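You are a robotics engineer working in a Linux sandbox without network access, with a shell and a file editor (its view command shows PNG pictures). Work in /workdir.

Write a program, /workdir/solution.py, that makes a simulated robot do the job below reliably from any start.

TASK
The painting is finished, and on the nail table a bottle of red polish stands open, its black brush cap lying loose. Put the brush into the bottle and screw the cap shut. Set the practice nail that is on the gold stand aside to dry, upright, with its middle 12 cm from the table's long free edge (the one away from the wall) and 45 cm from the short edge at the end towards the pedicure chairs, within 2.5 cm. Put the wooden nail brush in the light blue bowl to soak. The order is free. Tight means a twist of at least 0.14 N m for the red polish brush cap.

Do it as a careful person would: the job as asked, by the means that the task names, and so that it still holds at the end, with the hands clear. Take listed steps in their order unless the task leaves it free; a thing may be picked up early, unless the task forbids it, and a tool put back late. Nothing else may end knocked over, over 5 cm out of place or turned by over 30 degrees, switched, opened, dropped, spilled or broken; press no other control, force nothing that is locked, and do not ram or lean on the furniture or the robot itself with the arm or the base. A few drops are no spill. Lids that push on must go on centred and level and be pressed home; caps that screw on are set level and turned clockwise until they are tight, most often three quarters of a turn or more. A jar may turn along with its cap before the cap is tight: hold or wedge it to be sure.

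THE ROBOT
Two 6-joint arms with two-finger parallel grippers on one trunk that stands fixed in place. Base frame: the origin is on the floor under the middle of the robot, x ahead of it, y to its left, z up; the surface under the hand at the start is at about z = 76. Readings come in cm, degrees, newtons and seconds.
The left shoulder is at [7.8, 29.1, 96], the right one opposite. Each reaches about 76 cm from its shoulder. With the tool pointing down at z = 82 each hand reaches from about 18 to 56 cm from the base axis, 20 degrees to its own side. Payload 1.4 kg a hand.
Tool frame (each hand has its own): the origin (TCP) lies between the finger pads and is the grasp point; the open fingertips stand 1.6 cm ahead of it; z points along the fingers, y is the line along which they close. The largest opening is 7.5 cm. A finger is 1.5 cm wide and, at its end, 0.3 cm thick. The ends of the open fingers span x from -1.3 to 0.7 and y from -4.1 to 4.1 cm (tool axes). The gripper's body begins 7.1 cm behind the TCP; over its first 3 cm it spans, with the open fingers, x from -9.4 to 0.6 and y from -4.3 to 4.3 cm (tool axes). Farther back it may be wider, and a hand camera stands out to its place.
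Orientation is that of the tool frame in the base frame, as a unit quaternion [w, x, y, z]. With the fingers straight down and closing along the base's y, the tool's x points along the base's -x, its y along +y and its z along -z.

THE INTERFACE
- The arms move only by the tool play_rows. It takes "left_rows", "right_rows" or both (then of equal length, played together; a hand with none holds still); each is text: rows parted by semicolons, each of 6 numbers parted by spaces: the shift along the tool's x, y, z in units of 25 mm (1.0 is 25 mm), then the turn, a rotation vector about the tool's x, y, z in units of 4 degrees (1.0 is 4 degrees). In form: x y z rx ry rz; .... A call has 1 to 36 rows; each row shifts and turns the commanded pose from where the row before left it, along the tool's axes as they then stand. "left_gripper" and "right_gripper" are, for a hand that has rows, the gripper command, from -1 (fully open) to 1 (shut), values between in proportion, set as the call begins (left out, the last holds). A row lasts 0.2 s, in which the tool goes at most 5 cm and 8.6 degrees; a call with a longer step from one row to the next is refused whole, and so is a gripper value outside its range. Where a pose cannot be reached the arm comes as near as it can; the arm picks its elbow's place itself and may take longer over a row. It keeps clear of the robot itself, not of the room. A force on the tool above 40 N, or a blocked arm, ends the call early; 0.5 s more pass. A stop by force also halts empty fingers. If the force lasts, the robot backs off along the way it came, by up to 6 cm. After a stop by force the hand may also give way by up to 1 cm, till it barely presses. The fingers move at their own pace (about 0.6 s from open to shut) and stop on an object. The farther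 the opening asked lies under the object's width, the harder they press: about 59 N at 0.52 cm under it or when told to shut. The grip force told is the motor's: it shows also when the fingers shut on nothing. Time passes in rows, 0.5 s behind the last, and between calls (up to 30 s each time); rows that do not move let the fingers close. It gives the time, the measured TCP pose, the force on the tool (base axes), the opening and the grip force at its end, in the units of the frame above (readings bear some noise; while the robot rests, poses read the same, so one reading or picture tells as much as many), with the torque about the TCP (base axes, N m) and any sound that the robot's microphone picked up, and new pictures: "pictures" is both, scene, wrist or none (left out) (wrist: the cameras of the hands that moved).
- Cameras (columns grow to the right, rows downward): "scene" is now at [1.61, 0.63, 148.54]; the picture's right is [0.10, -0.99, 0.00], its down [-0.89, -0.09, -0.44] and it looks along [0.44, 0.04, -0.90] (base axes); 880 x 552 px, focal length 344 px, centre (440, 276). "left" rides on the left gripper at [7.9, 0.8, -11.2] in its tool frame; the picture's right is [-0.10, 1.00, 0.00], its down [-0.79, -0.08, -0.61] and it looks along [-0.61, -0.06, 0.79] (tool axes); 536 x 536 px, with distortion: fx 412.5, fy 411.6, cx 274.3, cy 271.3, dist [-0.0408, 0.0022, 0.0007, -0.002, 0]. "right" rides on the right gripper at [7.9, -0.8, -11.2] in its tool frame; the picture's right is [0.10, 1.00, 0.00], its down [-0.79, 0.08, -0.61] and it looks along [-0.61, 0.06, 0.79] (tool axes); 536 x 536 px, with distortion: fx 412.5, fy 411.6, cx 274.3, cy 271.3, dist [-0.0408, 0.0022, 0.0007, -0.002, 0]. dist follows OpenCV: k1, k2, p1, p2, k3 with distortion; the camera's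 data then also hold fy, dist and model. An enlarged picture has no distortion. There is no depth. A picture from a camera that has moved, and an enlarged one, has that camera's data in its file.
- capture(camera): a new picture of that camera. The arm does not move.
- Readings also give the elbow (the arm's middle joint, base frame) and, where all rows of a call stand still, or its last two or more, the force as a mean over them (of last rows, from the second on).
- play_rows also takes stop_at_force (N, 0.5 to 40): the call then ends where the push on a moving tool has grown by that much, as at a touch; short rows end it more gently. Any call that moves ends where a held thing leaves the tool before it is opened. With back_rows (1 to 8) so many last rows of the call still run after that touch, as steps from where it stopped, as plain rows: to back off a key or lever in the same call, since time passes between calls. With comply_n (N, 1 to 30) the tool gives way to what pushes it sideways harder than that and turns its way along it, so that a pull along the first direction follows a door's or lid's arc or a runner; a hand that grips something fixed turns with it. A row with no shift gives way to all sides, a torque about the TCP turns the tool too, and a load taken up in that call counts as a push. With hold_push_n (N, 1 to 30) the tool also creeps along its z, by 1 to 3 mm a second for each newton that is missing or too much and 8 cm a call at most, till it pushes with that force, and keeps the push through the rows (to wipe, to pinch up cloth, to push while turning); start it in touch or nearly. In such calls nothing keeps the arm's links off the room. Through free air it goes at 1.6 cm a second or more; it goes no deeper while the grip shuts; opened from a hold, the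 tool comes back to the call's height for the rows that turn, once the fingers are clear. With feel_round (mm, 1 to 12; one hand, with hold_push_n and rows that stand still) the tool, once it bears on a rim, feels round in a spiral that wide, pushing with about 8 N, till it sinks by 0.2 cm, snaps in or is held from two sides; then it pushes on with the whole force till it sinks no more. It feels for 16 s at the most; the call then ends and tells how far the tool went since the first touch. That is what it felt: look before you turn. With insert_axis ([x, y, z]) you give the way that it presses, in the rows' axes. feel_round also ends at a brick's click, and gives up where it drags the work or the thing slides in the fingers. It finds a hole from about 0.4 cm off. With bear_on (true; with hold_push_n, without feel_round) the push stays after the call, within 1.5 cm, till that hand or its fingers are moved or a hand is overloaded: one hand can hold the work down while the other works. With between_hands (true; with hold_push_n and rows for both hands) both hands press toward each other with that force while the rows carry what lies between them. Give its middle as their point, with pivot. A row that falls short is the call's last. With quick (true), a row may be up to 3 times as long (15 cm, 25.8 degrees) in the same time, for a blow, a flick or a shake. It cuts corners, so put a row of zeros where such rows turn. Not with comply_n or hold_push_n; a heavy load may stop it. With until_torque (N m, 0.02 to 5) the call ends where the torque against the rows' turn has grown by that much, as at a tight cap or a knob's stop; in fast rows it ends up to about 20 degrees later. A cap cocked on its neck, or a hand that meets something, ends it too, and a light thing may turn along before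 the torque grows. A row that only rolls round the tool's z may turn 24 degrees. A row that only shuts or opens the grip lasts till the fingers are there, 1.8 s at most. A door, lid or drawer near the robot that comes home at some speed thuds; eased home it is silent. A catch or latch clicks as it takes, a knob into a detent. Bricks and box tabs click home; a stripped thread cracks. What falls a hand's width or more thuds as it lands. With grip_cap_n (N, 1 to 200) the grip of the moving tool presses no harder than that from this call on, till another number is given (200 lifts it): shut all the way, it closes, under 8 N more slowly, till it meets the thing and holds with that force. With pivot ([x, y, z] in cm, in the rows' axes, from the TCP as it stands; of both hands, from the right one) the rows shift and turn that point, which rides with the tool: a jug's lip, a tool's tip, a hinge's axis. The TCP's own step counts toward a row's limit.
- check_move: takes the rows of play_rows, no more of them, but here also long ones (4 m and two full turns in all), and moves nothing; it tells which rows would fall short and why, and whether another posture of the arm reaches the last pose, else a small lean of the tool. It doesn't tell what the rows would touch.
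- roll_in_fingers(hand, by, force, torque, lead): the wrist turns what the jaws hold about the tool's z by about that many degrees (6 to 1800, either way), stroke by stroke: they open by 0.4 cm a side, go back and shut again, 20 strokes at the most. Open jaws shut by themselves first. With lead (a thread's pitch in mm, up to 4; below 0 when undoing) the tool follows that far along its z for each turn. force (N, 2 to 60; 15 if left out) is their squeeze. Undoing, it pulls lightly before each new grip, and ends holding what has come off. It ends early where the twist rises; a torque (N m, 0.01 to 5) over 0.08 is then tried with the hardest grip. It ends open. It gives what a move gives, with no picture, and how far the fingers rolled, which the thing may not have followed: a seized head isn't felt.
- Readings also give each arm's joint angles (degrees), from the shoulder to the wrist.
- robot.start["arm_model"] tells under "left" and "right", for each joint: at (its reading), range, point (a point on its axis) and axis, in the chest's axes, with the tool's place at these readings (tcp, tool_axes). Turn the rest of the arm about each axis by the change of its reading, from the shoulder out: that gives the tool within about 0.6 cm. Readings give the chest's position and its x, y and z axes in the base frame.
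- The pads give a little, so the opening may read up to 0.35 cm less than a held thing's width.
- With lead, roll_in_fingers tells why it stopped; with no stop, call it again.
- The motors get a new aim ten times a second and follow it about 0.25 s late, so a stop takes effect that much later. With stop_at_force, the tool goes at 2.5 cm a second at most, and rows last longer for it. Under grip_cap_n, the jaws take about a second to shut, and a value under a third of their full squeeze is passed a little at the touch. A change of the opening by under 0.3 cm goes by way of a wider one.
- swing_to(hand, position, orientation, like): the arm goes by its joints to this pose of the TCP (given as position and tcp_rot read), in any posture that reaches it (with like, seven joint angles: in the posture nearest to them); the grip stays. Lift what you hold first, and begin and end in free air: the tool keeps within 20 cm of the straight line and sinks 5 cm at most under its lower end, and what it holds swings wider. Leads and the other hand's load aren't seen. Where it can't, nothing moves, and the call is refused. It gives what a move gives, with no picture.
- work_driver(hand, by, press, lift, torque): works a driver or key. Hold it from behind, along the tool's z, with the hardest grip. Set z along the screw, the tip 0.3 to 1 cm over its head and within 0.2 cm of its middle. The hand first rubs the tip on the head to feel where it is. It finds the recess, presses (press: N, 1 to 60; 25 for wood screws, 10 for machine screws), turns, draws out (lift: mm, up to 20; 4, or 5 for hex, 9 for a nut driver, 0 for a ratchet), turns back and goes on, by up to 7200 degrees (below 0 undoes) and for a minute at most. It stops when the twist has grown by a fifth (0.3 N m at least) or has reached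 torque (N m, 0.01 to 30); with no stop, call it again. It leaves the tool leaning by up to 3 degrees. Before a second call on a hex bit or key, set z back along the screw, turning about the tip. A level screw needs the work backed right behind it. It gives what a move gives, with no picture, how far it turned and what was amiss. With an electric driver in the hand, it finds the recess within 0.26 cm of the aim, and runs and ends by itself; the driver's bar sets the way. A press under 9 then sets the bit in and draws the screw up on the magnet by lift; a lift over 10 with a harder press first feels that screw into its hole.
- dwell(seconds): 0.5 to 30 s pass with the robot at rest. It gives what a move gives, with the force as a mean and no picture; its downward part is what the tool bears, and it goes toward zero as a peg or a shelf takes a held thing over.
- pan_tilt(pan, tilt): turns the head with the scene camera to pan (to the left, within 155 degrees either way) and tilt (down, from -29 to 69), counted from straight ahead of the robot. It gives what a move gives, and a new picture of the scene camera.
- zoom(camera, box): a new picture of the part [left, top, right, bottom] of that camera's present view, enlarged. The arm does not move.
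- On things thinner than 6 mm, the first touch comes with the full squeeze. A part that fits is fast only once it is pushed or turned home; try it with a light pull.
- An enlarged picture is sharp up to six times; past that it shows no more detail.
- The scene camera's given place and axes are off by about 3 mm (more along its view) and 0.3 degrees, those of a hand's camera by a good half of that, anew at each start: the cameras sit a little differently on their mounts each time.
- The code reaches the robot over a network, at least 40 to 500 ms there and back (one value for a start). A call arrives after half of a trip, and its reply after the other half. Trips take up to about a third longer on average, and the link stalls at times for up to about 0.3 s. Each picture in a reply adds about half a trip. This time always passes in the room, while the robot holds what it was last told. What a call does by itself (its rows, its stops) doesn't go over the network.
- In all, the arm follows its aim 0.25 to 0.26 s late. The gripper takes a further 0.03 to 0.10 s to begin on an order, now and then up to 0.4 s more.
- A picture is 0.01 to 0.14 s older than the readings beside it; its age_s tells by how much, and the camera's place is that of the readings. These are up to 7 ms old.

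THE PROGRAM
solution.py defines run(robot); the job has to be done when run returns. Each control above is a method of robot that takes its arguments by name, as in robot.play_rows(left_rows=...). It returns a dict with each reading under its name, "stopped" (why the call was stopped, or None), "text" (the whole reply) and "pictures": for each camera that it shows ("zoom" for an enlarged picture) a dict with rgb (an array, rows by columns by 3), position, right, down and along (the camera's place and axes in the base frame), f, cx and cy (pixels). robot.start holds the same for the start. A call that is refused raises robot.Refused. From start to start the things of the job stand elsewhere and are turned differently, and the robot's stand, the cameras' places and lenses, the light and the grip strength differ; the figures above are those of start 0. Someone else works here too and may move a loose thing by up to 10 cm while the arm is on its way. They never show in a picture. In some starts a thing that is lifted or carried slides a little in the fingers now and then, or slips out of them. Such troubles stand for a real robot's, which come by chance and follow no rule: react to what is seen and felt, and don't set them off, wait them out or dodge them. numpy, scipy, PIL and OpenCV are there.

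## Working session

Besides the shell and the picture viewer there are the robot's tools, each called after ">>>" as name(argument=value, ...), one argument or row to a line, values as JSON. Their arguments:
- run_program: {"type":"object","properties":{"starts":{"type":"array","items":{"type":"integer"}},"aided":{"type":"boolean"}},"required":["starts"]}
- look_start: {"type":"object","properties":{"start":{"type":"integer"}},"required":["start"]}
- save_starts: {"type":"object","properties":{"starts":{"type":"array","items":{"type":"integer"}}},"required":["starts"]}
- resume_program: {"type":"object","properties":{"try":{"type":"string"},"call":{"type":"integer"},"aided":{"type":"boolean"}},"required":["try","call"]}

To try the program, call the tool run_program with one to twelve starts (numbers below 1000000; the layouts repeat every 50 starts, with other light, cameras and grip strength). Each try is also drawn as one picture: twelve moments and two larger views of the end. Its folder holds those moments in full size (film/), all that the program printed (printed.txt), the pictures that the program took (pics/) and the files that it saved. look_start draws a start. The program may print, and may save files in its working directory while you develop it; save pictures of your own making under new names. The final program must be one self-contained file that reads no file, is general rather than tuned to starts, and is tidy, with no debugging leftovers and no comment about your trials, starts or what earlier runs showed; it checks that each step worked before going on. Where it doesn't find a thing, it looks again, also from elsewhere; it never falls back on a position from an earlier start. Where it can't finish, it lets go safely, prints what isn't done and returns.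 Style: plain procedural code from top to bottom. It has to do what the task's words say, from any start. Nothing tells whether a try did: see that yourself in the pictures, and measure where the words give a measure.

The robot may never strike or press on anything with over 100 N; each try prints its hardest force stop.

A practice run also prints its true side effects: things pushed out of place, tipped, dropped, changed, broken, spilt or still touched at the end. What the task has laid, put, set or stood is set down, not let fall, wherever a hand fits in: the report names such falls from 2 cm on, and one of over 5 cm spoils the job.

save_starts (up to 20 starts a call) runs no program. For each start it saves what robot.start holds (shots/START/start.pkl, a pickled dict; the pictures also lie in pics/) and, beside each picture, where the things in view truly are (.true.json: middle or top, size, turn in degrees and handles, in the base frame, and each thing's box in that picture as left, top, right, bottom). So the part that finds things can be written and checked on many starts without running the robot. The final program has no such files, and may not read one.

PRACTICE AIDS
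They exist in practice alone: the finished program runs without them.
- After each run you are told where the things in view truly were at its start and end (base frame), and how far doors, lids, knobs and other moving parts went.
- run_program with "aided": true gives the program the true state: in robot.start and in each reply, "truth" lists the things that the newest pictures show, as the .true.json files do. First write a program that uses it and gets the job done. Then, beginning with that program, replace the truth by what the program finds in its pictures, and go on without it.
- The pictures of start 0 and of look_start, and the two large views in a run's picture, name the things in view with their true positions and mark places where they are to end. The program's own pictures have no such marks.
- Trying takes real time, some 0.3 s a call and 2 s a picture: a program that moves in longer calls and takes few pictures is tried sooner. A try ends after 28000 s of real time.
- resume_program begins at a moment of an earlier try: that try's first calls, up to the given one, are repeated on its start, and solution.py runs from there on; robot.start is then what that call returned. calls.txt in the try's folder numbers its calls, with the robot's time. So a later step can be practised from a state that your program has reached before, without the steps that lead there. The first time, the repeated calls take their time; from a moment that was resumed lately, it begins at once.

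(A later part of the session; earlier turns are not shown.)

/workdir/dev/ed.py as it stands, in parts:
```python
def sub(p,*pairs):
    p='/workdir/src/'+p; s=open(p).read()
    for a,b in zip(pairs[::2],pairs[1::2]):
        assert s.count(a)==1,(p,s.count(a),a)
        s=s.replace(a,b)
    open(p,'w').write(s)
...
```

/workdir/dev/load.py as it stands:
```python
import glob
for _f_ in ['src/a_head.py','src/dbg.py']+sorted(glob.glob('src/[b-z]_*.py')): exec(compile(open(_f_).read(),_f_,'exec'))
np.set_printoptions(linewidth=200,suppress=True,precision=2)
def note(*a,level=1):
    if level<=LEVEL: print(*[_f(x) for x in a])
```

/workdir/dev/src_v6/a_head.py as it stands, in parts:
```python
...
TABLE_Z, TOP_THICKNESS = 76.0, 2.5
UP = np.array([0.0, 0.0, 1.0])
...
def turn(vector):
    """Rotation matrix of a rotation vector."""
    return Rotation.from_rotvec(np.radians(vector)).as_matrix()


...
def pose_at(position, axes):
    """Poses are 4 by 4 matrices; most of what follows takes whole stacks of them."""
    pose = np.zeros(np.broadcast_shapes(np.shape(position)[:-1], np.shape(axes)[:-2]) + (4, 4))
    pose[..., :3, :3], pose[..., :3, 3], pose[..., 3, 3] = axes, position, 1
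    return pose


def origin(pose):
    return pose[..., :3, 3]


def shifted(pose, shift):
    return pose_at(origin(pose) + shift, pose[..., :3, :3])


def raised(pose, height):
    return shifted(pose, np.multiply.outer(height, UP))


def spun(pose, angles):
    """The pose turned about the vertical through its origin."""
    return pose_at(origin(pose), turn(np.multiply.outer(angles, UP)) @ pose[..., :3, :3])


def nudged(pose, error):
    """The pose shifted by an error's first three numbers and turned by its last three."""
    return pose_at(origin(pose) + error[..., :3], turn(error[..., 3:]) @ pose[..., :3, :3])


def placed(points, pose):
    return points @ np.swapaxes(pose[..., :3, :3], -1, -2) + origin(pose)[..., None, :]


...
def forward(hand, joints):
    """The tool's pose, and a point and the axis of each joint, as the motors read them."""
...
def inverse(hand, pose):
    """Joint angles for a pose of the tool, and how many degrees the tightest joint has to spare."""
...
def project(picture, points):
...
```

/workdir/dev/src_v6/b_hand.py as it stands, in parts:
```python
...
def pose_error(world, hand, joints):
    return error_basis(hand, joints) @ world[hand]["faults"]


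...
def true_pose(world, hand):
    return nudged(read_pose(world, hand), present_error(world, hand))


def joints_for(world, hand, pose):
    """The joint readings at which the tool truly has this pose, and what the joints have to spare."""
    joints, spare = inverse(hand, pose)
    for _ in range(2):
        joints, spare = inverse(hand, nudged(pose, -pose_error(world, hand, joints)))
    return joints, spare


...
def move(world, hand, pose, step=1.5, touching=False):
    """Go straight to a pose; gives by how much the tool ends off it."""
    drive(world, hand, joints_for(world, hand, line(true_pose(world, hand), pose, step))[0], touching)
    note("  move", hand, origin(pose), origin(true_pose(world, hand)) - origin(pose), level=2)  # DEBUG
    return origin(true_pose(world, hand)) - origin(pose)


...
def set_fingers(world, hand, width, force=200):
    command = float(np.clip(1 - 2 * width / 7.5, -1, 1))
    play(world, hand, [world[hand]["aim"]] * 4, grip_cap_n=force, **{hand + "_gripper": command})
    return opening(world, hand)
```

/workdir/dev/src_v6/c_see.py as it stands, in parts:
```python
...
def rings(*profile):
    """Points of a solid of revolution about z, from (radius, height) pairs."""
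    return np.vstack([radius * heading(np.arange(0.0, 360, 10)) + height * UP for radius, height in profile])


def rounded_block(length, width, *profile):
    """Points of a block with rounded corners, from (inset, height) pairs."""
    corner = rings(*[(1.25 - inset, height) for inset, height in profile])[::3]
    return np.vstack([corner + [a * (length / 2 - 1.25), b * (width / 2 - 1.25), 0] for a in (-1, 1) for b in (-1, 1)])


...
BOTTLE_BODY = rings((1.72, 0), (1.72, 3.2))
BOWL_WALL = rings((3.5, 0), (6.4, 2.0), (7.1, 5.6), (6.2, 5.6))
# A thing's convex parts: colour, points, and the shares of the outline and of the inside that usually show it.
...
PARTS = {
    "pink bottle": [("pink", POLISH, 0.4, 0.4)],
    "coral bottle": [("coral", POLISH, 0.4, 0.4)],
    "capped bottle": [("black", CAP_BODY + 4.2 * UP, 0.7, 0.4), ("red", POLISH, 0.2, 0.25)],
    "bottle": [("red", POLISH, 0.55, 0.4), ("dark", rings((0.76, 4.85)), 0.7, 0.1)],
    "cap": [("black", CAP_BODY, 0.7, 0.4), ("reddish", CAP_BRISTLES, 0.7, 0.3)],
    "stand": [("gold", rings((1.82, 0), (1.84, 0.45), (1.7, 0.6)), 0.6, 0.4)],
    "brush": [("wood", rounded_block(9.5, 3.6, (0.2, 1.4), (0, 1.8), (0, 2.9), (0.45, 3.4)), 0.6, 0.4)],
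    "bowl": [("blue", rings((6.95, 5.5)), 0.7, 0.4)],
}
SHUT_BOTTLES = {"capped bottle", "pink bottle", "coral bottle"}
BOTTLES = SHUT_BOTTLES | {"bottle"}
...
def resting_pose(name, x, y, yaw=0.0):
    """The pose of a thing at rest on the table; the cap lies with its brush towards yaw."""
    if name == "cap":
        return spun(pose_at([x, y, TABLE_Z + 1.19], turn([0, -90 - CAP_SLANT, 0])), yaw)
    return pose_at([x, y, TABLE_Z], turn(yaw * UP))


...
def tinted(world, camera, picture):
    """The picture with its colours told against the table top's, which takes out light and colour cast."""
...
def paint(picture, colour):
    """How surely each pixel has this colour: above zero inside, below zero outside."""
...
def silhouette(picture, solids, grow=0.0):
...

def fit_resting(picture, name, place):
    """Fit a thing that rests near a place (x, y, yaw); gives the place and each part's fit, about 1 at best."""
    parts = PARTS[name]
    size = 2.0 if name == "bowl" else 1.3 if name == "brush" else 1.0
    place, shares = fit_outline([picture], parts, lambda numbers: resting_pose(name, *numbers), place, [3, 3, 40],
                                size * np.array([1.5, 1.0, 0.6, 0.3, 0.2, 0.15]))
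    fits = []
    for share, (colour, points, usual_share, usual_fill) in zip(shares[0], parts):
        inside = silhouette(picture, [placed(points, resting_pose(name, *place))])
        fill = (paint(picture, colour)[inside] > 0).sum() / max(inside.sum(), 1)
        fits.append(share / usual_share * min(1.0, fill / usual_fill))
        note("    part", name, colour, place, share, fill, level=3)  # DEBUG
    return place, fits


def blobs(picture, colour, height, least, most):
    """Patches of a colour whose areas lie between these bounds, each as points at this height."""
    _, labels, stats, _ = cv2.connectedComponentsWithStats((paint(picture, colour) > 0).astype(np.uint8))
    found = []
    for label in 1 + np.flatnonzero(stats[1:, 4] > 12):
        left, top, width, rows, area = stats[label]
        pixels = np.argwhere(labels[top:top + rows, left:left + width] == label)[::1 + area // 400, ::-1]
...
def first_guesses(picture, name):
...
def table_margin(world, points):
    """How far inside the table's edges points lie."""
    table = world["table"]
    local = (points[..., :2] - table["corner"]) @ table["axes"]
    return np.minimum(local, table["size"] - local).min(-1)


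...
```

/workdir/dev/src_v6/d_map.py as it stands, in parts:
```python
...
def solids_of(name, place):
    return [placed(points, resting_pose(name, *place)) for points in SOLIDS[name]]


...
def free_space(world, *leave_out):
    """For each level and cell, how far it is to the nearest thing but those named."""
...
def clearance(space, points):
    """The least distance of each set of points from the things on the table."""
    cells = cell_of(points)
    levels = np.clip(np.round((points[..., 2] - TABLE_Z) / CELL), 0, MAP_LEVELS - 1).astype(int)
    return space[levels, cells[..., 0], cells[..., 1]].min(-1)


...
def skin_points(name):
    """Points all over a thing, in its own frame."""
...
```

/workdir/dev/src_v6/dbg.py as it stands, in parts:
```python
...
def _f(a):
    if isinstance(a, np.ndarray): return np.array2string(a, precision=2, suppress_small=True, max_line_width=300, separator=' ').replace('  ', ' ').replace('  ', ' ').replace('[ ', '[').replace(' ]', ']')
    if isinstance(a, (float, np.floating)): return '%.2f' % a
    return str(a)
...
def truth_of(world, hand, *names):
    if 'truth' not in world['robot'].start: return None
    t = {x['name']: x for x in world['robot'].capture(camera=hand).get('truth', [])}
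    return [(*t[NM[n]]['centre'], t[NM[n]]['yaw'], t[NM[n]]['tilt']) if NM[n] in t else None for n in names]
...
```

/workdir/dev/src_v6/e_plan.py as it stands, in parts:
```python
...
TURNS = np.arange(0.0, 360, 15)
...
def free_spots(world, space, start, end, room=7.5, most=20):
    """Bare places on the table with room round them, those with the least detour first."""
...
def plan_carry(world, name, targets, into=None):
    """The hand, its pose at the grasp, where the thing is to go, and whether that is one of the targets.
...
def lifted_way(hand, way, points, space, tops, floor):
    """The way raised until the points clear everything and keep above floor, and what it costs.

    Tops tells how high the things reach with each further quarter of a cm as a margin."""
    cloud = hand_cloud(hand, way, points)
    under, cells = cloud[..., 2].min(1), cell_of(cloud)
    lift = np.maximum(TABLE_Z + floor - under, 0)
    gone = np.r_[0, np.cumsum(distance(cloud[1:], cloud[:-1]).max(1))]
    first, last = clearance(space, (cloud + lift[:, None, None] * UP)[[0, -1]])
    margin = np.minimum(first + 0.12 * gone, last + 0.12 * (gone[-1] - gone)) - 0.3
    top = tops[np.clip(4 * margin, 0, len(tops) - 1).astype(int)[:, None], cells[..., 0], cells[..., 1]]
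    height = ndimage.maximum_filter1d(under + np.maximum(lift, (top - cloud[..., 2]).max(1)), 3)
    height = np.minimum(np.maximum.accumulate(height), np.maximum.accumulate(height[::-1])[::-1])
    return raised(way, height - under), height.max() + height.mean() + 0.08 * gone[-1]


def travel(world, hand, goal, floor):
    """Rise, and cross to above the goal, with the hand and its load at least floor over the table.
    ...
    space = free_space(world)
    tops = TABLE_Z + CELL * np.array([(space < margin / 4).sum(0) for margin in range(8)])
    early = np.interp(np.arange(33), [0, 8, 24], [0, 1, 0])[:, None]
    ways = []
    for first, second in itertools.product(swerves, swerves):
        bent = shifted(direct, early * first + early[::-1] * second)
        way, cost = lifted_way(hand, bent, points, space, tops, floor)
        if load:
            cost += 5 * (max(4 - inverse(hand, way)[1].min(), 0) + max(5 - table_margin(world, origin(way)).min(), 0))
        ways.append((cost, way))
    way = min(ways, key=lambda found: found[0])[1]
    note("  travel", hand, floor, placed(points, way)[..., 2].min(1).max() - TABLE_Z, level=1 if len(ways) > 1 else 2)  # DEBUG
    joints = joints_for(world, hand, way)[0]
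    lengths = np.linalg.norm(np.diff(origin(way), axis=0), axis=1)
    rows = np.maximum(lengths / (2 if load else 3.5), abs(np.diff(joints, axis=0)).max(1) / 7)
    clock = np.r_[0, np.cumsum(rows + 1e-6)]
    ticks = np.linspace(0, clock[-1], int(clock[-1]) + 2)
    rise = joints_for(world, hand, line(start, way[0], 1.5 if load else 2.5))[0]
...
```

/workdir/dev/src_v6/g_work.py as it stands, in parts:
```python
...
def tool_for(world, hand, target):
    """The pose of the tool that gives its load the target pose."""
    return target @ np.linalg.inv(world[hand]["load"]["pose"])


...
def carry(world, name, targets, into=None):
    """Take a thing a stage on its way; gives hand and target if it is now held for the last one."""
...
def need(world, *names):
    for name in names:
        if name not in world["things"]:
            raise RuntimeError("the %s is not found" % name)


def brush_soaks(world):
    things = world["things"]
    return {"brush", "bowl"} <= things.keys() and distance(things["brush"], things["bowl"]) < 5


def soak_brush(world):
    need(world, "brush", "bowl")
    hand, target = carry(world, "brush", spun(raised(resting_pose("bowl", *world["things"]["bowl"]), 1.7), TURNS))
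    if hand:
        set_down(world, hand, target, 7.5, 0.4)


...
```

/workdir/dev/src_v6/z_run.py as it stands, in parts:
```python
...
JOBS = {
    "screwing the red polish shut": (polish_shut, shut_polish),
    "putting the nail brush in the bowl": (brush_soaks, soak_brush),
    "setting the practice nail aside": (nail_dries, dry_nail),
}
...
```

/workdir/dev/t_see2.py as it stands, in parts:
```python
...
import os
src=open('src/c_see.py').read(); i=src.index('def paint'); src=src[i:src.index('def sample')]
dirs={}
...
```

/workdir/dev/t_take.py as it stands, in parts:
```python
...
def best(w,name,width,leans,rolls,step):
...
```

View /workdir/pics/s3036.png

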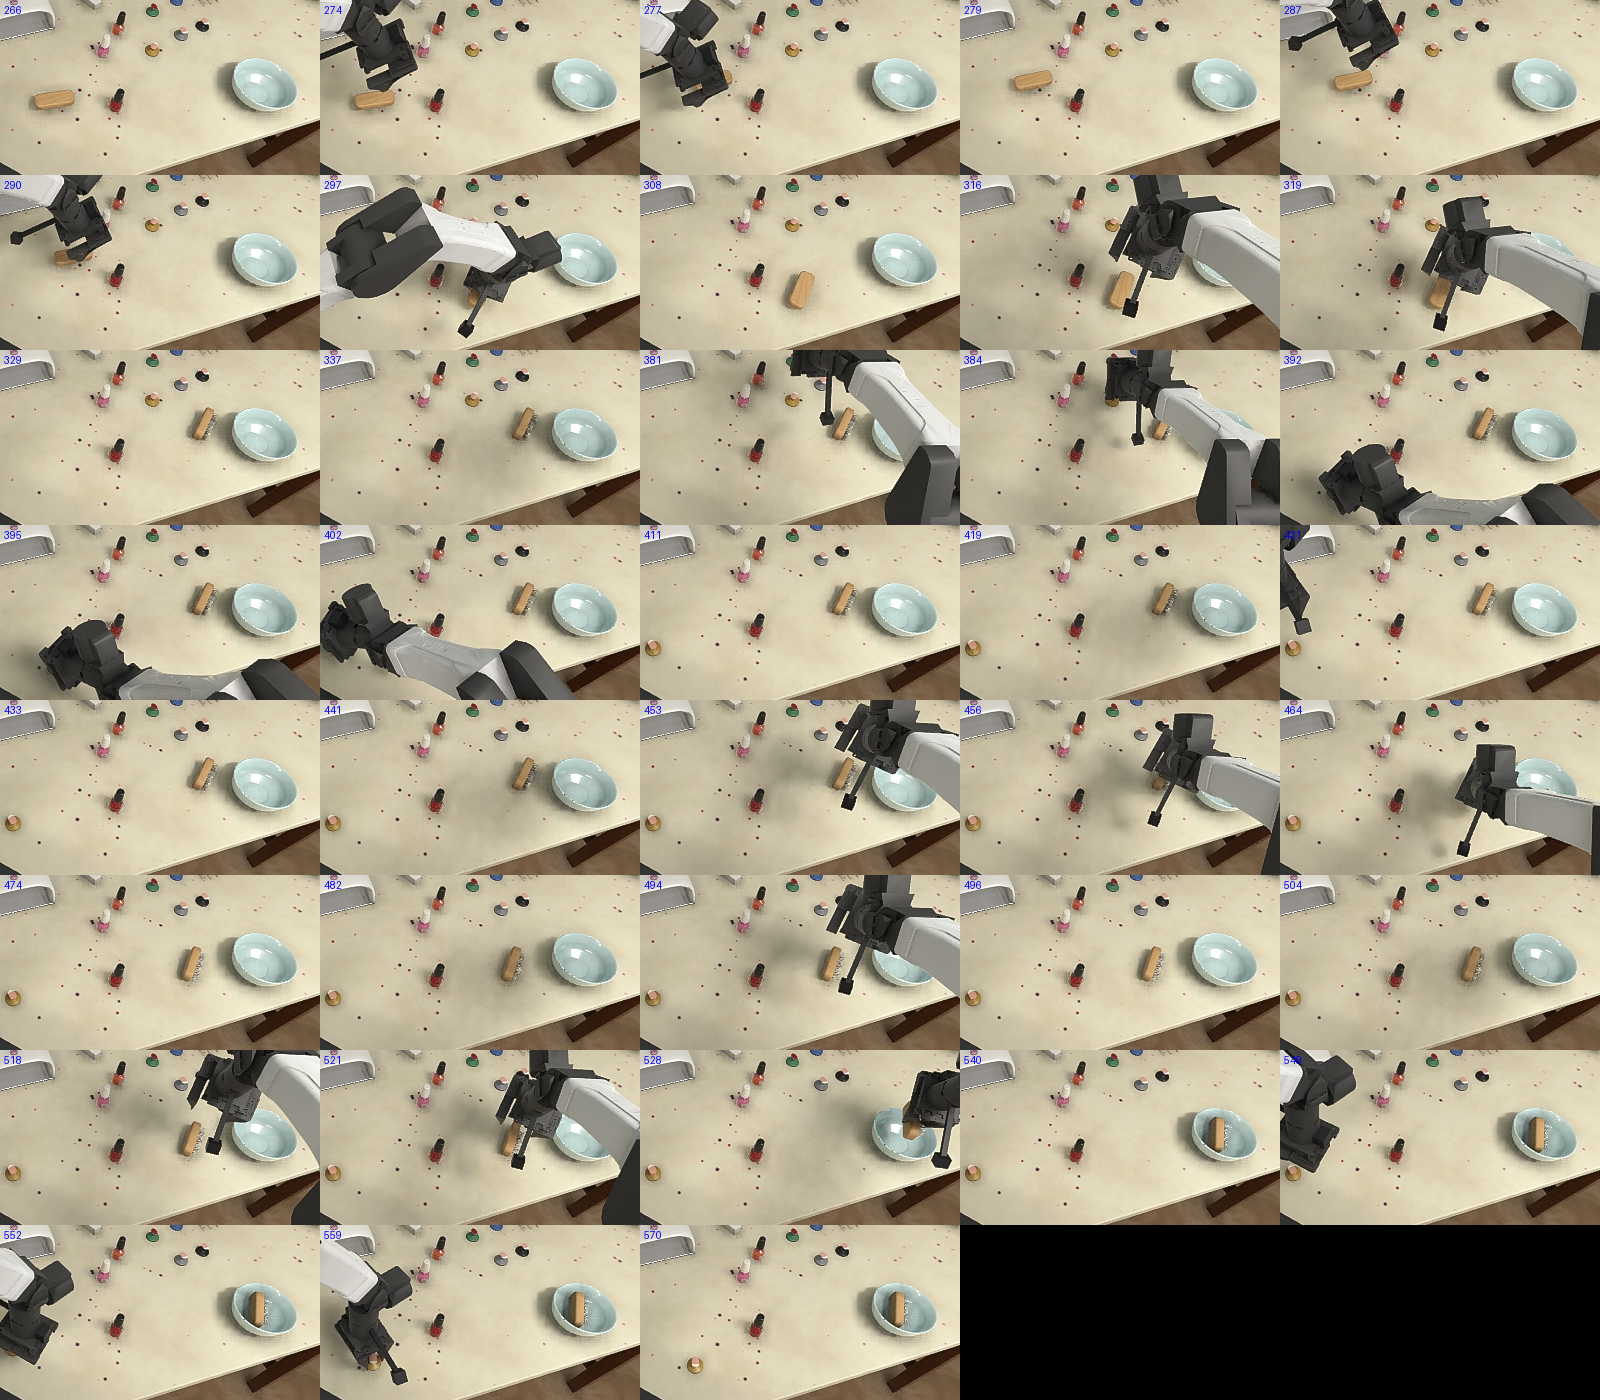

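```bash
cd /workdir; cat > dev/t_side.py <<'E'
exec(open('dev/load.py').read())
import json, sys
from PIL import Image
from multiprocessing import Pool
def pic(f):
    j=json.load(open(f[:-4]+'.json')); j={k:(np.array(v) if isinstance(v,list) else v) for k,v in j.items()}
    j['rgb']=np.array(Image.open(f).convert('RGB')); return j
UPR=PARTS['brush'][0]
def variants(p,g):
    out=[]
    for roll in (0,90,-90):
        pts=(UPR[1]-1.7*UP)@turn([roll,0,0]).T+(1.7+0.1*bool(roll))*UP
        PARTS['brush']=[(UPR[0],pts,*UPR[2:])]
        pl,f=fit_resting(p,'brush',g); out.append((pl,f[0]))
    PARTS['brush']=[UPR]
    return out
def one(d):
    w={'tints':{},'table':None}; rows=[]
    fs=sorted(glob.glob(d+'/pics/*.png'))
    tinted(w,'scene',pic([f for f in fs if 'scene' in f][5]))
    for f in fs:
        if 'zoom' not in f: continue
        p=pic(f)
        if p['position'][2]<125: continue
        p=tinted(w,'scene',p)
        for g in first_guesses(p,'brush'):
            v=variants(p,np.array(g))
            if max(x[1] for x in v)>0.35: rows.append((f[5:],v))
    return rows
if __name__=='__main__':
    D=[d for r in sys.argv[1:] for d in sorted(glob.glob('runs/%s*'%r))]
    with Pool(8) as p: R=sum(p.map(one,D),[])
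    pickle.dump(R,open('/tmp/side.pkl','wb'))
    n=0
    for f,v in R:
        if max(v[1][1],v[2][1])>v[0][1]: n+=1; n<45 and print(f,*[_f(x[0].round(1))+' %.2f'%x[1] for x in v])
    print(n,len(R))
E
cat runs/071_start3036/pics/330_zoom.json | head -c 600; echo; ls runs/071_start3036/pics/329*; python3 dev/t_side.py 071_start3036
```

```text
{"position": [1.73, 3.44, 149.55], "right": [0.4777, -0.8785, 0.0], "down": [-0.7202, -0.3917, -0.5726], "along": [0.503, 0.2736, -0.8198], "f": 1096.6, "cx": 632.7, "cy": 235.2, "age_s": 0.048}
runs/071_start3036/pics/329_scene.json
runs/071_start3036/pics/329_scene.png
071_start3036/pics/016_zoom.png [21. -0.7 112.] 0.21 [21.1 -0.2 123.1] 0.36 [20.4 0.1 90.2] 0.65
071_start3036/pics/017_zoom.png [43.9 -22.3 134.2] 0.57 [44.2 -22.6 134.1] 0.73 [44.8 -21.2 134.6] 0.78
071_start3036/pics/073_zoom.png [20.2 -0.4 90.1] 0.57 [20.8 -0.4 117.] 0.42 [20.4 0.1 90.1] 0.73
071_start3036/pics/074_zoom.png [43.8 -22.1 134.6] 0.49 [44. -22.3 135.] 0.83 [45. -21.4 134.8] 0.78
071_start3036/pics/077_zoom.png [40.2 -18.6 134.7] 0.57 [40.2 -18.5 134.6] 0.62 [41.2 -17.6 134.6] 0.68
071_start3036/pics/135_zoom.png [21.1 -0.8 108.3] 0.34 [20.9 -0.3 117.7] 0.36 [20.4 0.1 90.] 0.65
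071_start3036/pics/136_zoom.png [43.8 -22.1 134.6] 0.52 [43.9 -22.2 134.8] 0.83 [44.7 -21.1 134.5] 0.81
071_start3036/pics/268_zoom.png [21.3 -1.1 115.] 0.31 [21. -0.1 121.5] 0.47 [20.4 -0.3 90.] 0.68
071_start3036/pics/269_zoom.png [44.1 -22.5 133.8] 0.57 [44.2 -22.4 135.2] 0.76 [44.7 -21.1 134.5] 0.83
071_start3036/pics/281_zoom.png [21.4 -1.1 110.5] 0.36 [20.6 -0.3 114.5] 0.39 [20.4 0.1 90.1] 0.62
071_start3036/pics/282_zoom.png [44.2 -22.6 134.] 0.57 [43.8 -22.1 134.7] 0.83 [44.7 -21.1 134.5] 0.81
071_start3036/pics/310_zoom.png [21.6 -0.8 122.4] 0.34 [21.1 -0.2 122.7] 0.42 [21.1 -0.3 102.9] 0.39
071_start3036/pics/311_zoom.png [46.5 -23.2 147.7] 0.44 [45.5 -23.9 133.5] 0.70 [46. -22.5 133.1] 0.68
071_start3036/pics/331_zoom.png [21.1 -0.7 114.2] 0.26 [20.8 -0.2 117.3] 0.34 [20.4 0.1 89.9] 0.73
071_start3036/pics/332_zoom.png [61.4 -10.8 162.7] 0.34 [62.1 -11.6 174.6] 1.59 [62.1 -10.2 174.6] 1.61
071_start3036/pics/332_zoom.png [45.1 -22.3 147.5] 0.31 [44.1 -22.4 134.9] 0.76 [44.9 -21.3 134.8] 0.78
071_start3036/pics/339_zoom.png [21.3 -0.7 110.5] 0.39 [20.8 -0.1 118.6] 0.55 [21.3 -0. 106.5] 0.49
071_start3036/pics/340_zoom.png [61.4 -10.8 162.3] 0.36 [62.1 -11.6 174.6] 1.59 [62.1 -10.2 174.6] 1.64
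071_start3036/pics/340_zoom.png [43.7 -22.1 134.4] 0.57 [44.2 -22.5 135.1] 0.83 [44.8 -21.2 134.7] 0.83
071_start3036/pics/397_zoom.png [20.7 -0.2 102.1] 0.42 [20.7 -0.5 114.3] 0.44 [20.8 -0.3 101.2] 0.44
071_start3036/pics/398_zoom.png [61.4 -10.8 162.4] 0.36 [62. -11.6 174.5] 1.59 [62.1 -10.2 174.6] 1.64
071_start3036/pics/413_zoom.png [21.4 -1. 118.1] 0.39 [20.9 -0.3 121.1] 0.36 [20.4 0.1 89.8] 0.73
071_start3036/pics/414_zoom.png [61.4 -10.8 162.5] 0.34 [62. -11.6 174.6] 1.59 [62.1 -10.2 174.6] 1.61
071_start3036/pics/414_zoom.png [43.9 -22.3 134.2] 0.60 [43.8 -22.1 134.6] 0.81 [44.8 -21.3 134.3] 0.86
071_start3036/pics/421_zoom.png [21.4 -0.8 120.1] 0.47 [20.8 -0.1 118.2] 0.42 [20.4 -0.2 89.8] 0.65
071_start3036/pics/422_zoom.png [61.4 -10.7 162.8] 0.31 [62.1 -11.6 174.5] 1.59 [62.1 -10.2 174.5] 1.61
071_start3036/pics/422_zoom.png [44.3 -22.7 134.5] 0.57 [43.9 -22.2 134.6] 0.81 [44.9 -21.3 134.7] 0.83
071_start3036/pics/435_zoom.png [21.3 -0.9 119.3] 0.31 [20.3 -0.3 112.9] 0.39 [20.4 -0.1 90.1] 0.65
071_start3036/pics/436_zoom.png [61.4 -10.8 162.7] 0.34 [62.1 -11.6 174.6] 1.59 [62.1 -10.2 174.7] 1.64
071_start3036/pics/436_zoom.png [43.9 -22.3 134.6] 0.47 [44. -22.3 134.3] 0.76 [44.6 -21. 134.2] 0.81
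071_start3036/pics/444_zoom.png [61.4 -10.8 162.2] 0.34 [62.1 -11.6 174.6] 1.59 [62.1 -10.2 174.6] 1.64
071_start3036/pics/444_zoom.png [43.8 -22.2 134.4] 0.55 [43.8 -22.1 134.6] 0.83 [44.8 -21.2 134.6] 0.83
071_start3036/pics/476_zoom.png [20.3 -0.8 91.8] 0.26 [20.8 -0.5 116.3] 0.34 [20.4 0.2 90.2] 0.73
071_start3036/pics/477_zoom.png [55.6 -9.2 168.9] 0.44 [56.2 -10. 179.7] 1.61 [56.2 -8.6 179.8] 1.64
071_start3036/pics/477_zoom.png [43.9 -22.4 134.] 0.52 [43.9 -22.2 135.] 0.78 [44.9 -21.3 134.5] 0.73
071_start3036/pics/478_zoom.png [52.9 -8.6 178.4] 0.29 [52.9 -10. 179.2] 0.52 [56.3 -8.6 180.] 0.57
071_start3036/pics/485_zoom.png [55.6 -9.2 168.8] 0.44 [56.2 -10. 179.7] 1.61 [56.2 -8.7 179.7] 1.64
071_start3036/pics/485_zoom.png [43.9 -22.3 134.4] 0.47 [44.2 -22.5 134.3] 0.68 [44.9 -21.3 134.4] 0.70
071_start3036/pics/486_zoom.png [53. -8.6 178.3] 0.29 [52.9 -10. 179.4] 0.52 [56.2 -8.7 179.9] 0.81
071_start3036/pics/486_zoom.png [21.9 -18.1 140.9] 0.44 [21.1 -17.4 117.6] 0.47 [18.8 -13.6 133.7] 0.57
071_start3036/pics/498_zoom.png [21.2 -1.2 108.5] 0.42 [20.5 -0.4 113.] 0.29 [20.4 0.1 90.2] 0.70
071_start3036/pics/499_zoom.png [55.6 -9.2 168.8] 0.47 [56.2 -10. 179.7] 1.61 [56.2 -8.7 179.8] 1.64
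071_start3036/pics/499_zoom.png [44.4 -22.8 134.3] 0.55 [44.2 -22.6 134.6] 0.73 [44.8 -21.2 134.6] 0.86
071_start3036/pics/500_zoom.png [52.9 -8.5 178.4] 0.29 [52.9 -10. 179.3] 0.52 [56.2 -8.6 180.1] 0.78
55 83
```

```bash
cd /workdir; cat > dev/t_side2.py <<'E'
exec(open('dev/t_side.py').read().split("def one")[0])
d='runs/071_start3036'
fs=sorted(glob.glob(d+'/pics/*.png'))
w={'tints':{},'table':None}
tinted(w,'scene',pic([f for f in fs if 'scene' in f][5]))
ims=[]
for n,g in ((332,(62,-11,170)),(477,(56,-9,178)),(485,(56,-9,178)),(543,(63,-23,190)),(573,(63,-23,190))):
    p=tinted(w,'scene',pic(d+'/pics/%d_zoom.png'%n))
    v=variants(p,np.array(g,float))
    print(n,*[_f(x[0].round(1))+' %.2f bare %.2f'%(x[1],(paint(p,'table')[silhouette(p,solids_of('brush',x[0]))]>0).mean()) for x in v])
    u,vv=project(p,[*g[:2],78]).astype(int)
    for a in (p['rgb'],np.dstack([(paint(p,c)>0)*255 for c in ('wood','table','dark')]).astype(np.uint8)):
        ims.append(Image.fromarray(a).crop((u-75,vv-75,u+75,vv+75)).resize((225,225)))
out=Image.new('RGB',(225*5,450))
for i,im in enumerate(ims): out.paste(im,(225*(i//2),225*(i%2)))
out.save('pics/side2.png')
E
python3 dev/t_side2.py
```

```text
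332 [61.4 -10.8 162.6] 0.34 bare 0.29 [62.1 -11.6 174.6] 1.59 bare 0.36 [62.1 -10.2 174.6] 1.61 bare 0.30
477 [55.6 -8.6 179.7] 0.70 bare 0.29 [56.2 -10. 179.7] 1.61 bare 0.36 [56.2 -8.6 179.8] 1.64 bare 0.28
485 [55.6 -8.6 179.6] 0.70 bare 0.31 [56.2 -10. 179.7] 1.61 bare 0.33 [56.2 -8.7 179.7] 1.64 bare 0.29
543 [65.1 -22.6 187.3] 0.65 bare 0.02 [65.3 -23.9 187.5] 0.70 bare 0.02 [65.3 -23.4 178.7] 0.36 bare 0.02
573 [65.1 -22.6 187.3] 0.68 bare 0.02 [65.3 -23.9 187.5] 0.73 bare 0.02 [64.6 -22.9 182.1] 0.31 bare 0.02
```

View /workdir/pics/side2.png

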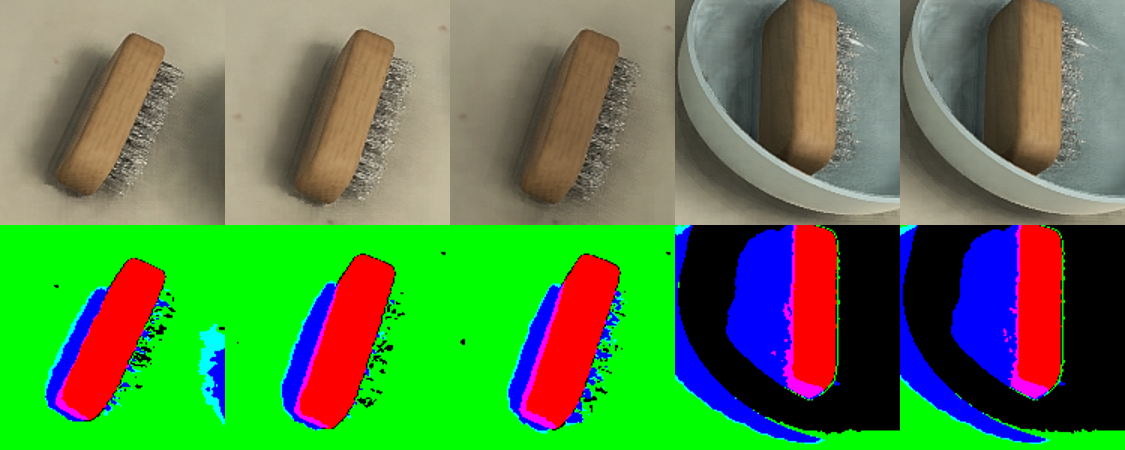

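```bash
cd /workdir; python3 - <<'E'
exec(open('/workdir/dev/ed.py').read())
sub('c_see.py','''BOWL_WALL = rings(''','''BRUSH_BACK = rounded_block(9.5, 3.6, (0.2, -1.0), (0, -0.6), (0, 0.5), (0.45, 1.0))
BOWL_WALL = rings(''')
sub('c_see.py','''[("wood", rounded_block(9.5, 3.6, (0.2, 1.4), (0, 1.8), (0, 2.9), (0.45, 3.4)), 0.6, 0.4)],''','''[("wood", BRUSH_BACK + 2.4 * UP, 0.6, 0.4)],''')
sub('c_see.py','''SHUT_BOTTLES = {"capped''','''BRUSH_ON_SIDE = [("wood", BRUSH_BACK @ turn([90, 0, 0]) + 1.8 * UP, 0.8, 0.4)]
SHUT_BOTTLES = {"capped''')
sub('c_see.py','''def fit_resting(picture, name, place):
    """Fit a thing that rests near a place (x, y, yaw); gives the place and each part's fit, about 1 at best."""
    parts = PARTS[name]
''','''def fit_parts(picture, name, parts, place):
    """Fit a thing that rests near a place (x, y, yaw); gives the place and each part's fit, about 1 at best."""
''')
sub('c_see.py','''    return place, fits

''','''    return place, fits


def fit_resting(picture, name, place):
    """The best fit among the ways in which a thing may rest."""
    ways = [PARTS[name]] + [BRUSH_ON_SIDE] * (name == "brush")
    return max((fit_parts(picture, name, parts, place) for parts in ways), key=lambda found: min(found[1]))

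''')
E
cat > dev/e_tip.py <<'E'


def tip_brush(world):
    need(world, "brush", "bowl")
    want = 1 + int(world["things"]["brush"][0] * 10) % 2 if "want" not in world else world["want"]
    world["want"] = want
    if world.get("tips", 0) >= want:
        print("brush lies", truth_of(world, "scene", "brush"), world["things"]["brush"].round(1), world["fits"]["brush"].round(2))
        return soak_brush(world)
    world["tips"] = world.get("tips", 0) + 1
    space = free_space(world, "brush")
    aim = np.array([42., 24, TABLE_Z])
    spot = free_spots(world, space, aim, aim, 7.5, 1)[0][0]
    hand, target = carry(world, "brush", spun(resting_pose("brush", *spot[:2]), np.array([0., 180])))
    if not hand:
        world["tips"] -= 1
        return
    travel(world, hand, tool_for(world, hand, target), 4)
    tipped = pose_at(origin(target) + [0, 1.5, 2.6], turn([52, 0, 0]) @ target[:3, :3])
    move(world, hand, raised(tool_for(world, hand, tipped), 3))
    move(world, hand, tool_for(world, hand, tipped))
    set_fingers(world, hand, 7.5)
    world[hand]["load"] = None
    pose = true_pose(world, hand)
    move(world, hand, shifted(pose, -6 * pose[:3, 2]))
for k in list(JOBS): del JOBS[k]
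JOBS["brush"] = (brush_soaks, tip_brush)
E
sed -i 's/turn(\[52, 0, 0\])/turn([-52, 0, 0])/; s/\[0, 1.5, 2.6\]/[0, -1.5, 2.6]/' dev/e_tip.py
dev/mk.sh dev/e_tip.py; python3 -c "import solution"
```

```text
(no output)
```

>>> run_program(
  starts=[3021,3028,3033,3043,3017,3015],
  aided=true,
)

```text
start 3021: the program ran to its end; ended at 186 s after 115 calls; force stops 0; side effects: none; picture: runs/072_start3021/film.png
truly, at the start (base frame, cm): red polish middle [40.0, 3.1, 78.4], turned -153.0 degrees; practice nail on the gold stand middle [59.1, -12.0, 77.3], turned 52.0 degrees; nail table top [65.5, -7.5, 76.0], turned 0.0 degrees; nail brush middle [67.2, 2.2, 77.7], turned -97.0 degrees; soak bowl middle [35.7, -22.1, 78.8], turned 30.0 degrees; red polish brush cap middle [45.3, -10.1, 77.1], turned 0.0 degrees; pink polish brush cap middle [60.0, 0.0, 80.2], turned -90.0 degrees; pink polish middle [60.0, 0.0, 78.4], turned -90.0 degrees; practice nail on the grey stand middle [59.7, -23.5, 77.3], turned 0.0 degrees; coral polish brush cap middle [66.0, -7.0, 80.2], turned -70.0 degrees
truly, at the end (base frame, cm): red polish middle [40.0, 3.1, 78.4], turned -153.0 degrees; practice nail on the gold stand middle [59.1, -12.0, 77.3], turned 52.0 degrees; nail table top [65.5, -7.5, 76.0], turned 0.0 degrees; nail brush middle [35.7, -22.1, 79.3], turned -47.0 degrees; soak bowl middle [35.7, -22.1, 78.8], turned 30.0 degrees
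truly, parts that move: nail lamp key slides from 0 (shut) to 2 (open) mm: -0 at the start, -0 to -0 on the way, -0 at the end
brush lies [(39.7, 27.7, 77.7, 0.0, 0)] [  40.2   27.9 -179.8] [1.67]
All three jobs are done.

start 3028: the program ran to its end; ended at 210 s after 138 calls; force stops 0; side effects: none; picture: runs/072_start3028/film.png
truly, at the start (base frame, cm): red polish middle [33.9, -6.3, 78.4], turned 85.0 degrees; practice nail on the gold stand middle [55.9, -21.6, 77.3], turned -172.0 degrees; nail table top [60.5, -12.5, 76.0], turned 0.0 degrees; nail brush middle [63.1, -3.1, 77.7], turned -10.0 degrees; soak bowl middle [40.2, -39.6, 78.8], turned -28.0 degrees; red polish brush cap middle [40.3, -15.1, 77.1], turned 0.0 degrees; practice nail on the grey stand middle [54.7, -28.5, 77.3], turned 0.0 degrees; pink polish brush cap middle [55.0, -5.0, 80.2], turned -90.0 degrees; practice nail on the black stand middle [55.9, -36.0, 77.3], turned 0.0 degrees; pink polish middle [55.0, -5.0, 78.4], turned -90.0 degrees; coral polish brush cap middle [61.0, -12.0, 80.2], turned -70.0 degrees; coral polish middle [61.0, -12.0, 78.4], turned -70.0 degrees; practice nail on the green stand middle [65.0, -25.0, 77.3], turned 0.0 degrees; practice nail on the blue stand middle [67.0, -34.0, 77.3], turned 0.0 degrees
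truly, at the end (base frame, cm): red polish middle [33.9, -6.3, 78.4], turned 85.0 degrees; practice nail on the gold stand middle [55.9, -21.6, 77.3], turned -172.0 degrees; nail table top [60.5, -12.5, 76.0], turned 0.0 degrees; nail brush middle [40.4, -39.3, 79.2], turned 52.0 degrees; soak bowl middle [40.2, -39.6, 78.8], turned -28.0 degrees
truly, parts that move: nail lamp key slides from 0 (shut) to 2 (open) mm: -0 at the start, -0 to -0 on the way, -0 at the end
brush lies [(39.0, 26.8, 77.7, 9.0, 77)] [  38.5   26.3 -170.9] [0.68]
Setback in brush: the brush is no longer where it was.
brush lies [(39.0, 26.8, 77.7, 9.0, 77)] [  38.8   27.  -170.9] [0.66]
Setback in brush: the brush is no longer where it was.
brush lies [(39.0, 26.8, 77.7, 9.0, 77)] [  38.8   27.  -171. ] [0.66]
brush lies [(35.3, 5.5, 77.8, 31.0, 90)] [  34.7    5.9 -149.4] [1.25]
All three jobs are done.

start 3033: the program ran to its end; ended at 191 s after 112 calls; force stops 0; side effects: none; picture: runs/072_start3033/film.png
truly, at the start (base frame, cm): red polish middle [35.0, -3.2, 78.4], turned 4.0 degrees; practice nail on the gold stand middle [56.4, -18.9, 77.3], turned 180.0 degrees; nail table top [65.5, -12.5, 76.0], turned 0.0 degrees; nail brush middle [64.0, 22.4, 77.7], turned 45.0 degrees; soak bowl middle [34.5, -20.7, 78.8], turned -90.0 degrees; red polish brush cap middle [45.3, -15.1, 77.1], turned 0.0 degrees; pink polish brush cap middle [60.0, -5.0, 80.2], turned -90.0 degrees; pink polish middle [60.0, -5.0, 78.4], turned -90.0 degrees; coral polish brush cap middle [66.0, -12.0, 80.2], turned -70.0 degrees; practice nail on the grey stand middle [59.7, -28.5, 77.3], turned 0.0 degrees; coral polish middle [66.0, -12.0, 78.4], turned -70.0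 degrees
truly, at the end (base frame, cm): red polish middle [33.7, -4.5, 78.4], turned 4.0 degrees; practice nail on the gold stand middle [56.4, -18.9, 77.3], turned 180.0 degrees; nail table top [65.5, -12.5, 76.0], turned 0.0 degrees; nail brush middle [34.7, -20.6, 79.5], turned 31.0 degrees; soak bowl middle [34.5, -20.7, 78.8], turned -90.0 degrees
truly, parts that move: nail lamp key slides from 0 (shut) to 2 (open) mm: -0 at the start, -0 to -0 on the way, -0 at the end; massage lotion pump slides from 0 (shut) to 13 (open) mm: -0 at the start, -0 to -0 on the way, -0 at the end
brush lies [(40.8, 23.3, 77.7, 5.0, 0)] [  41.1   23.2 -174.9] [1.67]
Setback in brush: the left arm stopped short (stopped in row 21 (left hand): the held thing left the tool).
brush lies [(39.9, -3.1, 77.7, -46.0, 180)] [ 39.4  -3.1 134.2] [1.41]
All three jobs are done.

start 3043: the program ran to its end; ended at 287 s after 184 calls; force stops 0; side effects: none; picture: runs/072_start3043/film.png
truly, at the start (base frame, cm): red polish middle [42.5, 6.3, 78.4], turned 13.0 degrees; practice nail on the gold stand middle [65.3, -13.2, 77.3], turned 169.0 degrees; nail table top [70.5, -7.5, 76.0], turned 0.0 degrees; nail brush middle [57.0, 20.2, 77.7], turned 127.0 degrees; soak bowl middle [41.4, -26.3, 78.8], turned 71.0 degrees; red polish brush cap middle [50.3, -10.1, 77.1], turned 0.0 degrees; pink polish brush cap middle [65.0, 0.0, 80.2], turned -90.0 degrees; pink polish middle [65.0, 0.0, 78.4], turned -90.0 degrees
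truly, at the end (base frame, cm): red polish middle [42.5, 6.3, 78.4], turned 13.0 degrees; practice nail on the gold stand middle [65.3, -13.2, 77.3], turned 169.0 degrees; nail table top [70.5, -7.5, 76.0], turned 0.0 degrees; nail brush middle [42.6, -25.4, 79.5], turned -145.0 degrees; soak bowl middle [42.0, -25.6, 78.8], turned 64.0 degrees
truly, parts that move: nail lamp key slides from 0 (shut) to 2 (open) mm: -0 at the start, -0 to -0 on the way, -0 at the end
brush lies [(45.0, 28.1, 77.7, 177.0, 180)] [ 44.7  28.2 177. ] [1.43]
brush lies [(55.9, 5.0, 77.7, -150.0, 180)] [  55.5    5.4 -150.4] [1.43]
Setback in brush: the right arm stopped short (stopped in row 15 (right hand): the held thing left the tool).
brush lies [(50.8, 0.3, 77.7, -165.0, 180)] [  50.5    0.7 -165.1] [1.56]
Setback in brush: the brush is no longer where it was.
brush lies [(55.4, 7.3, 77.7, -168.0, 180)] [  55.     7.6 -168. ] [1.54]
All three jobs are done.

start 3017: the program ran to its end; ended at 149 s after 86 calls; force stops 0; side effects: none; picture: runs/072_start3017/film.png
truly, at the start (base frame, cm): red polish middle [43.8, -1.2, 78.4], turned -79.0 degrees; practice nail on the gold stand middle [59.4, -7.8, 77.3], turned -46.0 degrees; nail table top [70.5, -7.5, 76.0], turned 0.0 degrees; nail brush middle [57.1, 18.8, 77.7], turned 26.0 degrees; soak bowl middle [38.2, -25.8, 78.8], turned -92.0 degrees; red polish brush cap middle [50.3, -10.1, 77.1], turned 0.0 degrees; pink polish brush cap middle [65.0, 0.0, 80.2], turned -90.0 degrees; practice nail on the grey stand middle [64.7, -23.5, 77.3], turned 0.0 degrees
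truly, at the end (base frame, cm): red polish middle [43.8, -1.2, 78.4], turned -79.0 degrees; practice nail on the gold stand middle [59.4, -7.8, 77.3], turned -46.0 degrees; nail table top [70.5, -7.5, 76.0], turned 0.0 degrees; nail brush middle [38.1, -25.9, 79.4], turned -47.0 degrees; soak bowl middle [38.2, -25.8, 78.8], turned -92.0 degrees
truly, parts that move: nail lamp key slides from 0 (shut) to 2 (open) mm: -0 at the start, -0 to -0 on the way, -0 at the end
brush lies [(45.4, 27.4, 77.7, -3.0, 0)] [ 45.   27.2 177.1] [1.67]
All three jobs are done.

start 3015: the program ran to its end; ended at 205 s after 128 calls; force stops 0; side effects: none; picture: runs/072_start3015/film.png
truly, at the start (base frame, cm): red polish middle [33.2, 7.1, 78.4], turned -2.0 degrees; practice nail on the gold stand middle [60.7, -13.1, 77.3], turned -66.0 degrees; nail table top [65.5, -7.5, 76.0], turned 0.0 degrees; nail brush middle [60.4, 8.3, 77.7], turned 36.0 degrees; soak bowl middle [40.0, -22.6, 78.8], turned -153.0 degrees; red polish brush cap middle [45.3, -10.1, 77.1], turned 0.0 degrees; pink polish brush cap middle [60.0, 0.0, 80.2], turned -90.0 degrees; practice nail on the grey stand middle [59.7, -23.5, 77.3], turned 0.0 degrees; pink polish middle [60.0, 0.0, 78.4], turned -90.0 degrees; coral polish brush cap middle [66.0, -7.0, 80.2], turned -70.0 degrees; practice nail on the black stand middle [60.9, -31.0, 77.3], turned 0.0 degrees; coral polish middle [66.0, -7.0, 78.4], turned -70.0 degrees
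truly, at the end (base frame, cm): red polish middle [33.2, 7.1, 78.4], turned -2.0 degrees; practice nail on the gold stand middle [60.7, -13.1, 77.3], turned -66.0 degrees; nail table top [65.5, -7.5, 76.0], turned 0.0 degrees; nail brush middle [40.3, -22.3, 79.3], turned 21.0 degrees; soak bowl middle [40.0, -22.5, 78.8], turned -155.0 degrees
truly, parts that move: nail lamp key slides from 0 (shut) to 2 (open) mm: -0 at the start, -0 to -0 on the way, -0 at the end
brush lies [(40.0, 28.3, 77.7, -2.0, 0)] [ 40.4  27.8 177.8] [1.67]
Setback in brush: the brush is no longer where it was.
brush lies [(39.4, 18.5, 77.7, -3.0, 0)] [ 39.7  18.1 177. ] [1.67]
All three jobs are done.
```

```bash
cd /workdir; cat > dev/t_over.py <<'E'
exec(open('dev/load.py').read())
import sys
from multiprocessing import Pool
LEVEL=0
def one(f):
    w=pickle.load(open(f,'rb'))
    if not w['tight'] or w['home'] is not None or 'brush' not in w['things'] or 'bowl' not in w['things'] or brush_soaks(w): return None
    w['clutter']=np.array(w['clutter'],float)
    try: hand,source,grasp,target,final=plan_carry(w,'brush',spun(raised(resting_pose("bowl", *w["things"]["bowl"]), 1.7), TURNS))
    except RuntimeError: return None
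    if not final: return None
    del w['things']['brush']
    q=joints_for(w,hand,source@grasp)[0]; p=forward(hand,q)[0]
    w['reply']={**w['reply'],hand+'_joint angles':np.insert(q,2,0),hand+'_position':origin(p),hand+'_tcp_rot':np.roll(Rotation.from_matrix(p[:3,:3]).as_quat(),1),hand+'_grip_width':3.5}
    w[hand].update(swing=q[0],stopped=False,load={'name':'brush','pose':np.linalg.inv(grasp)})
    got=[]
    globals()['drive']=lambda w,h,path,touching=False: got.append(path)
    travel(w,hand,target@grasp,7.5)
    J=got[0]; P=nudged(forward(hand,J)[0],pose_error(w,hand,J))@np.linalg.inv(grasp)
    pts=placed(skin_points('brush'),P); low=pts[...,2].min(1)-TABLE_Z; pts[...,2]=TABLE_Z
    c=clearance(free_space(w,'bowl'),pts)
    return f[5:18],len(J),((c<0.3)&(low>3)).sum(),((c<2)&(low>3)).sum(),table_margin(w,origin(P)).min(),low.max(),inverse(hand,forward(hand,J)[0])[1].min()
if __name__=='__main__':
    F=[f for r in sys.argv[1:] for f in sorted(glob.glob('runs/%s_*/world*.pkl'%r))]
    with Pool(8) as p: R=[r for r in p.map(one,F) if r]
    X=np.array([r[1:] for r in R],float)
    print(len(R),'rows, over, near',X[:,:3].sum(0),'edge',np.sort(X[:,3])[:8],'height',np.sort(X[:,4])[-8:],'spare',np.sort(X[:,5])[:5])
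    print(*['%s:%d'%(r[0][-4:],r[2]) for r in R if r[2]])
E
time python3 dev/t_over.py 060 067 069
python3 - <<'E'
exec(open('/workdir/dev/ed.py').read())
sub('e_plan.py','''    height = ndimage.maximum_filter1d(under + np.maximum(lift, (top - cloud[..., 2]).max(1)), 3)
''','''    needed = under + (top - cloud[..., 2]).max(1)
    height = ndimage.maximum_filter1d(np.maximum(under + lift, needed), 3)
''','''    return raised(way, height - under), height.max() + height.mean() + 0.08 * gone[-1]''',
'''    toll = np.diff(gone) @ (0.08 + 0.04 * (needed[1:] - TABLE_Z))  # what slips over a thing falls on it
    return raised(way, height - under), height.max() + height.mean() + toll''',
'''            cost += 5 * (max(4 - inverse(hand, way)[1].min(), 0) + max(5 - table_margin(world, origin(way)).min(), 0))
''','''            cost += 5 * max(4 - inverse(hand, way)[1].min(), 0)
            cost += 5 * max(3 + floor - table_margin(world, origin(way)).min(), 0)
''')
E
python3 dev/t_over.py 060 067 069
```

```text
32 rows, over, near [762.  26.  53.] edge [5.51 6.04 6.3  6.5  6.94 7.9  7.95 8.35] height [7.5  7.5  7.5  7.5  7.5  7.51 7.52 9.08] spare [4.98 5.16 8.65 9.7  9.71]
2025:1 2028:15 2037:4 2044:3 2045:3
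32 rows, over, near [790.  18.  46.] edge [5.51 6.04 6.3  6.94 6.94 7.9  7.95 8.35] height [7.5  7.5  7.5  7.5  7.51 7.51 7.52 9.08] spare [4.98 5.16 9.36 9.42 9.7 ]
2028:13 2037:2 2044:3
real	0m25.867s
user	0m48.133s
sys	0m2.120s
```

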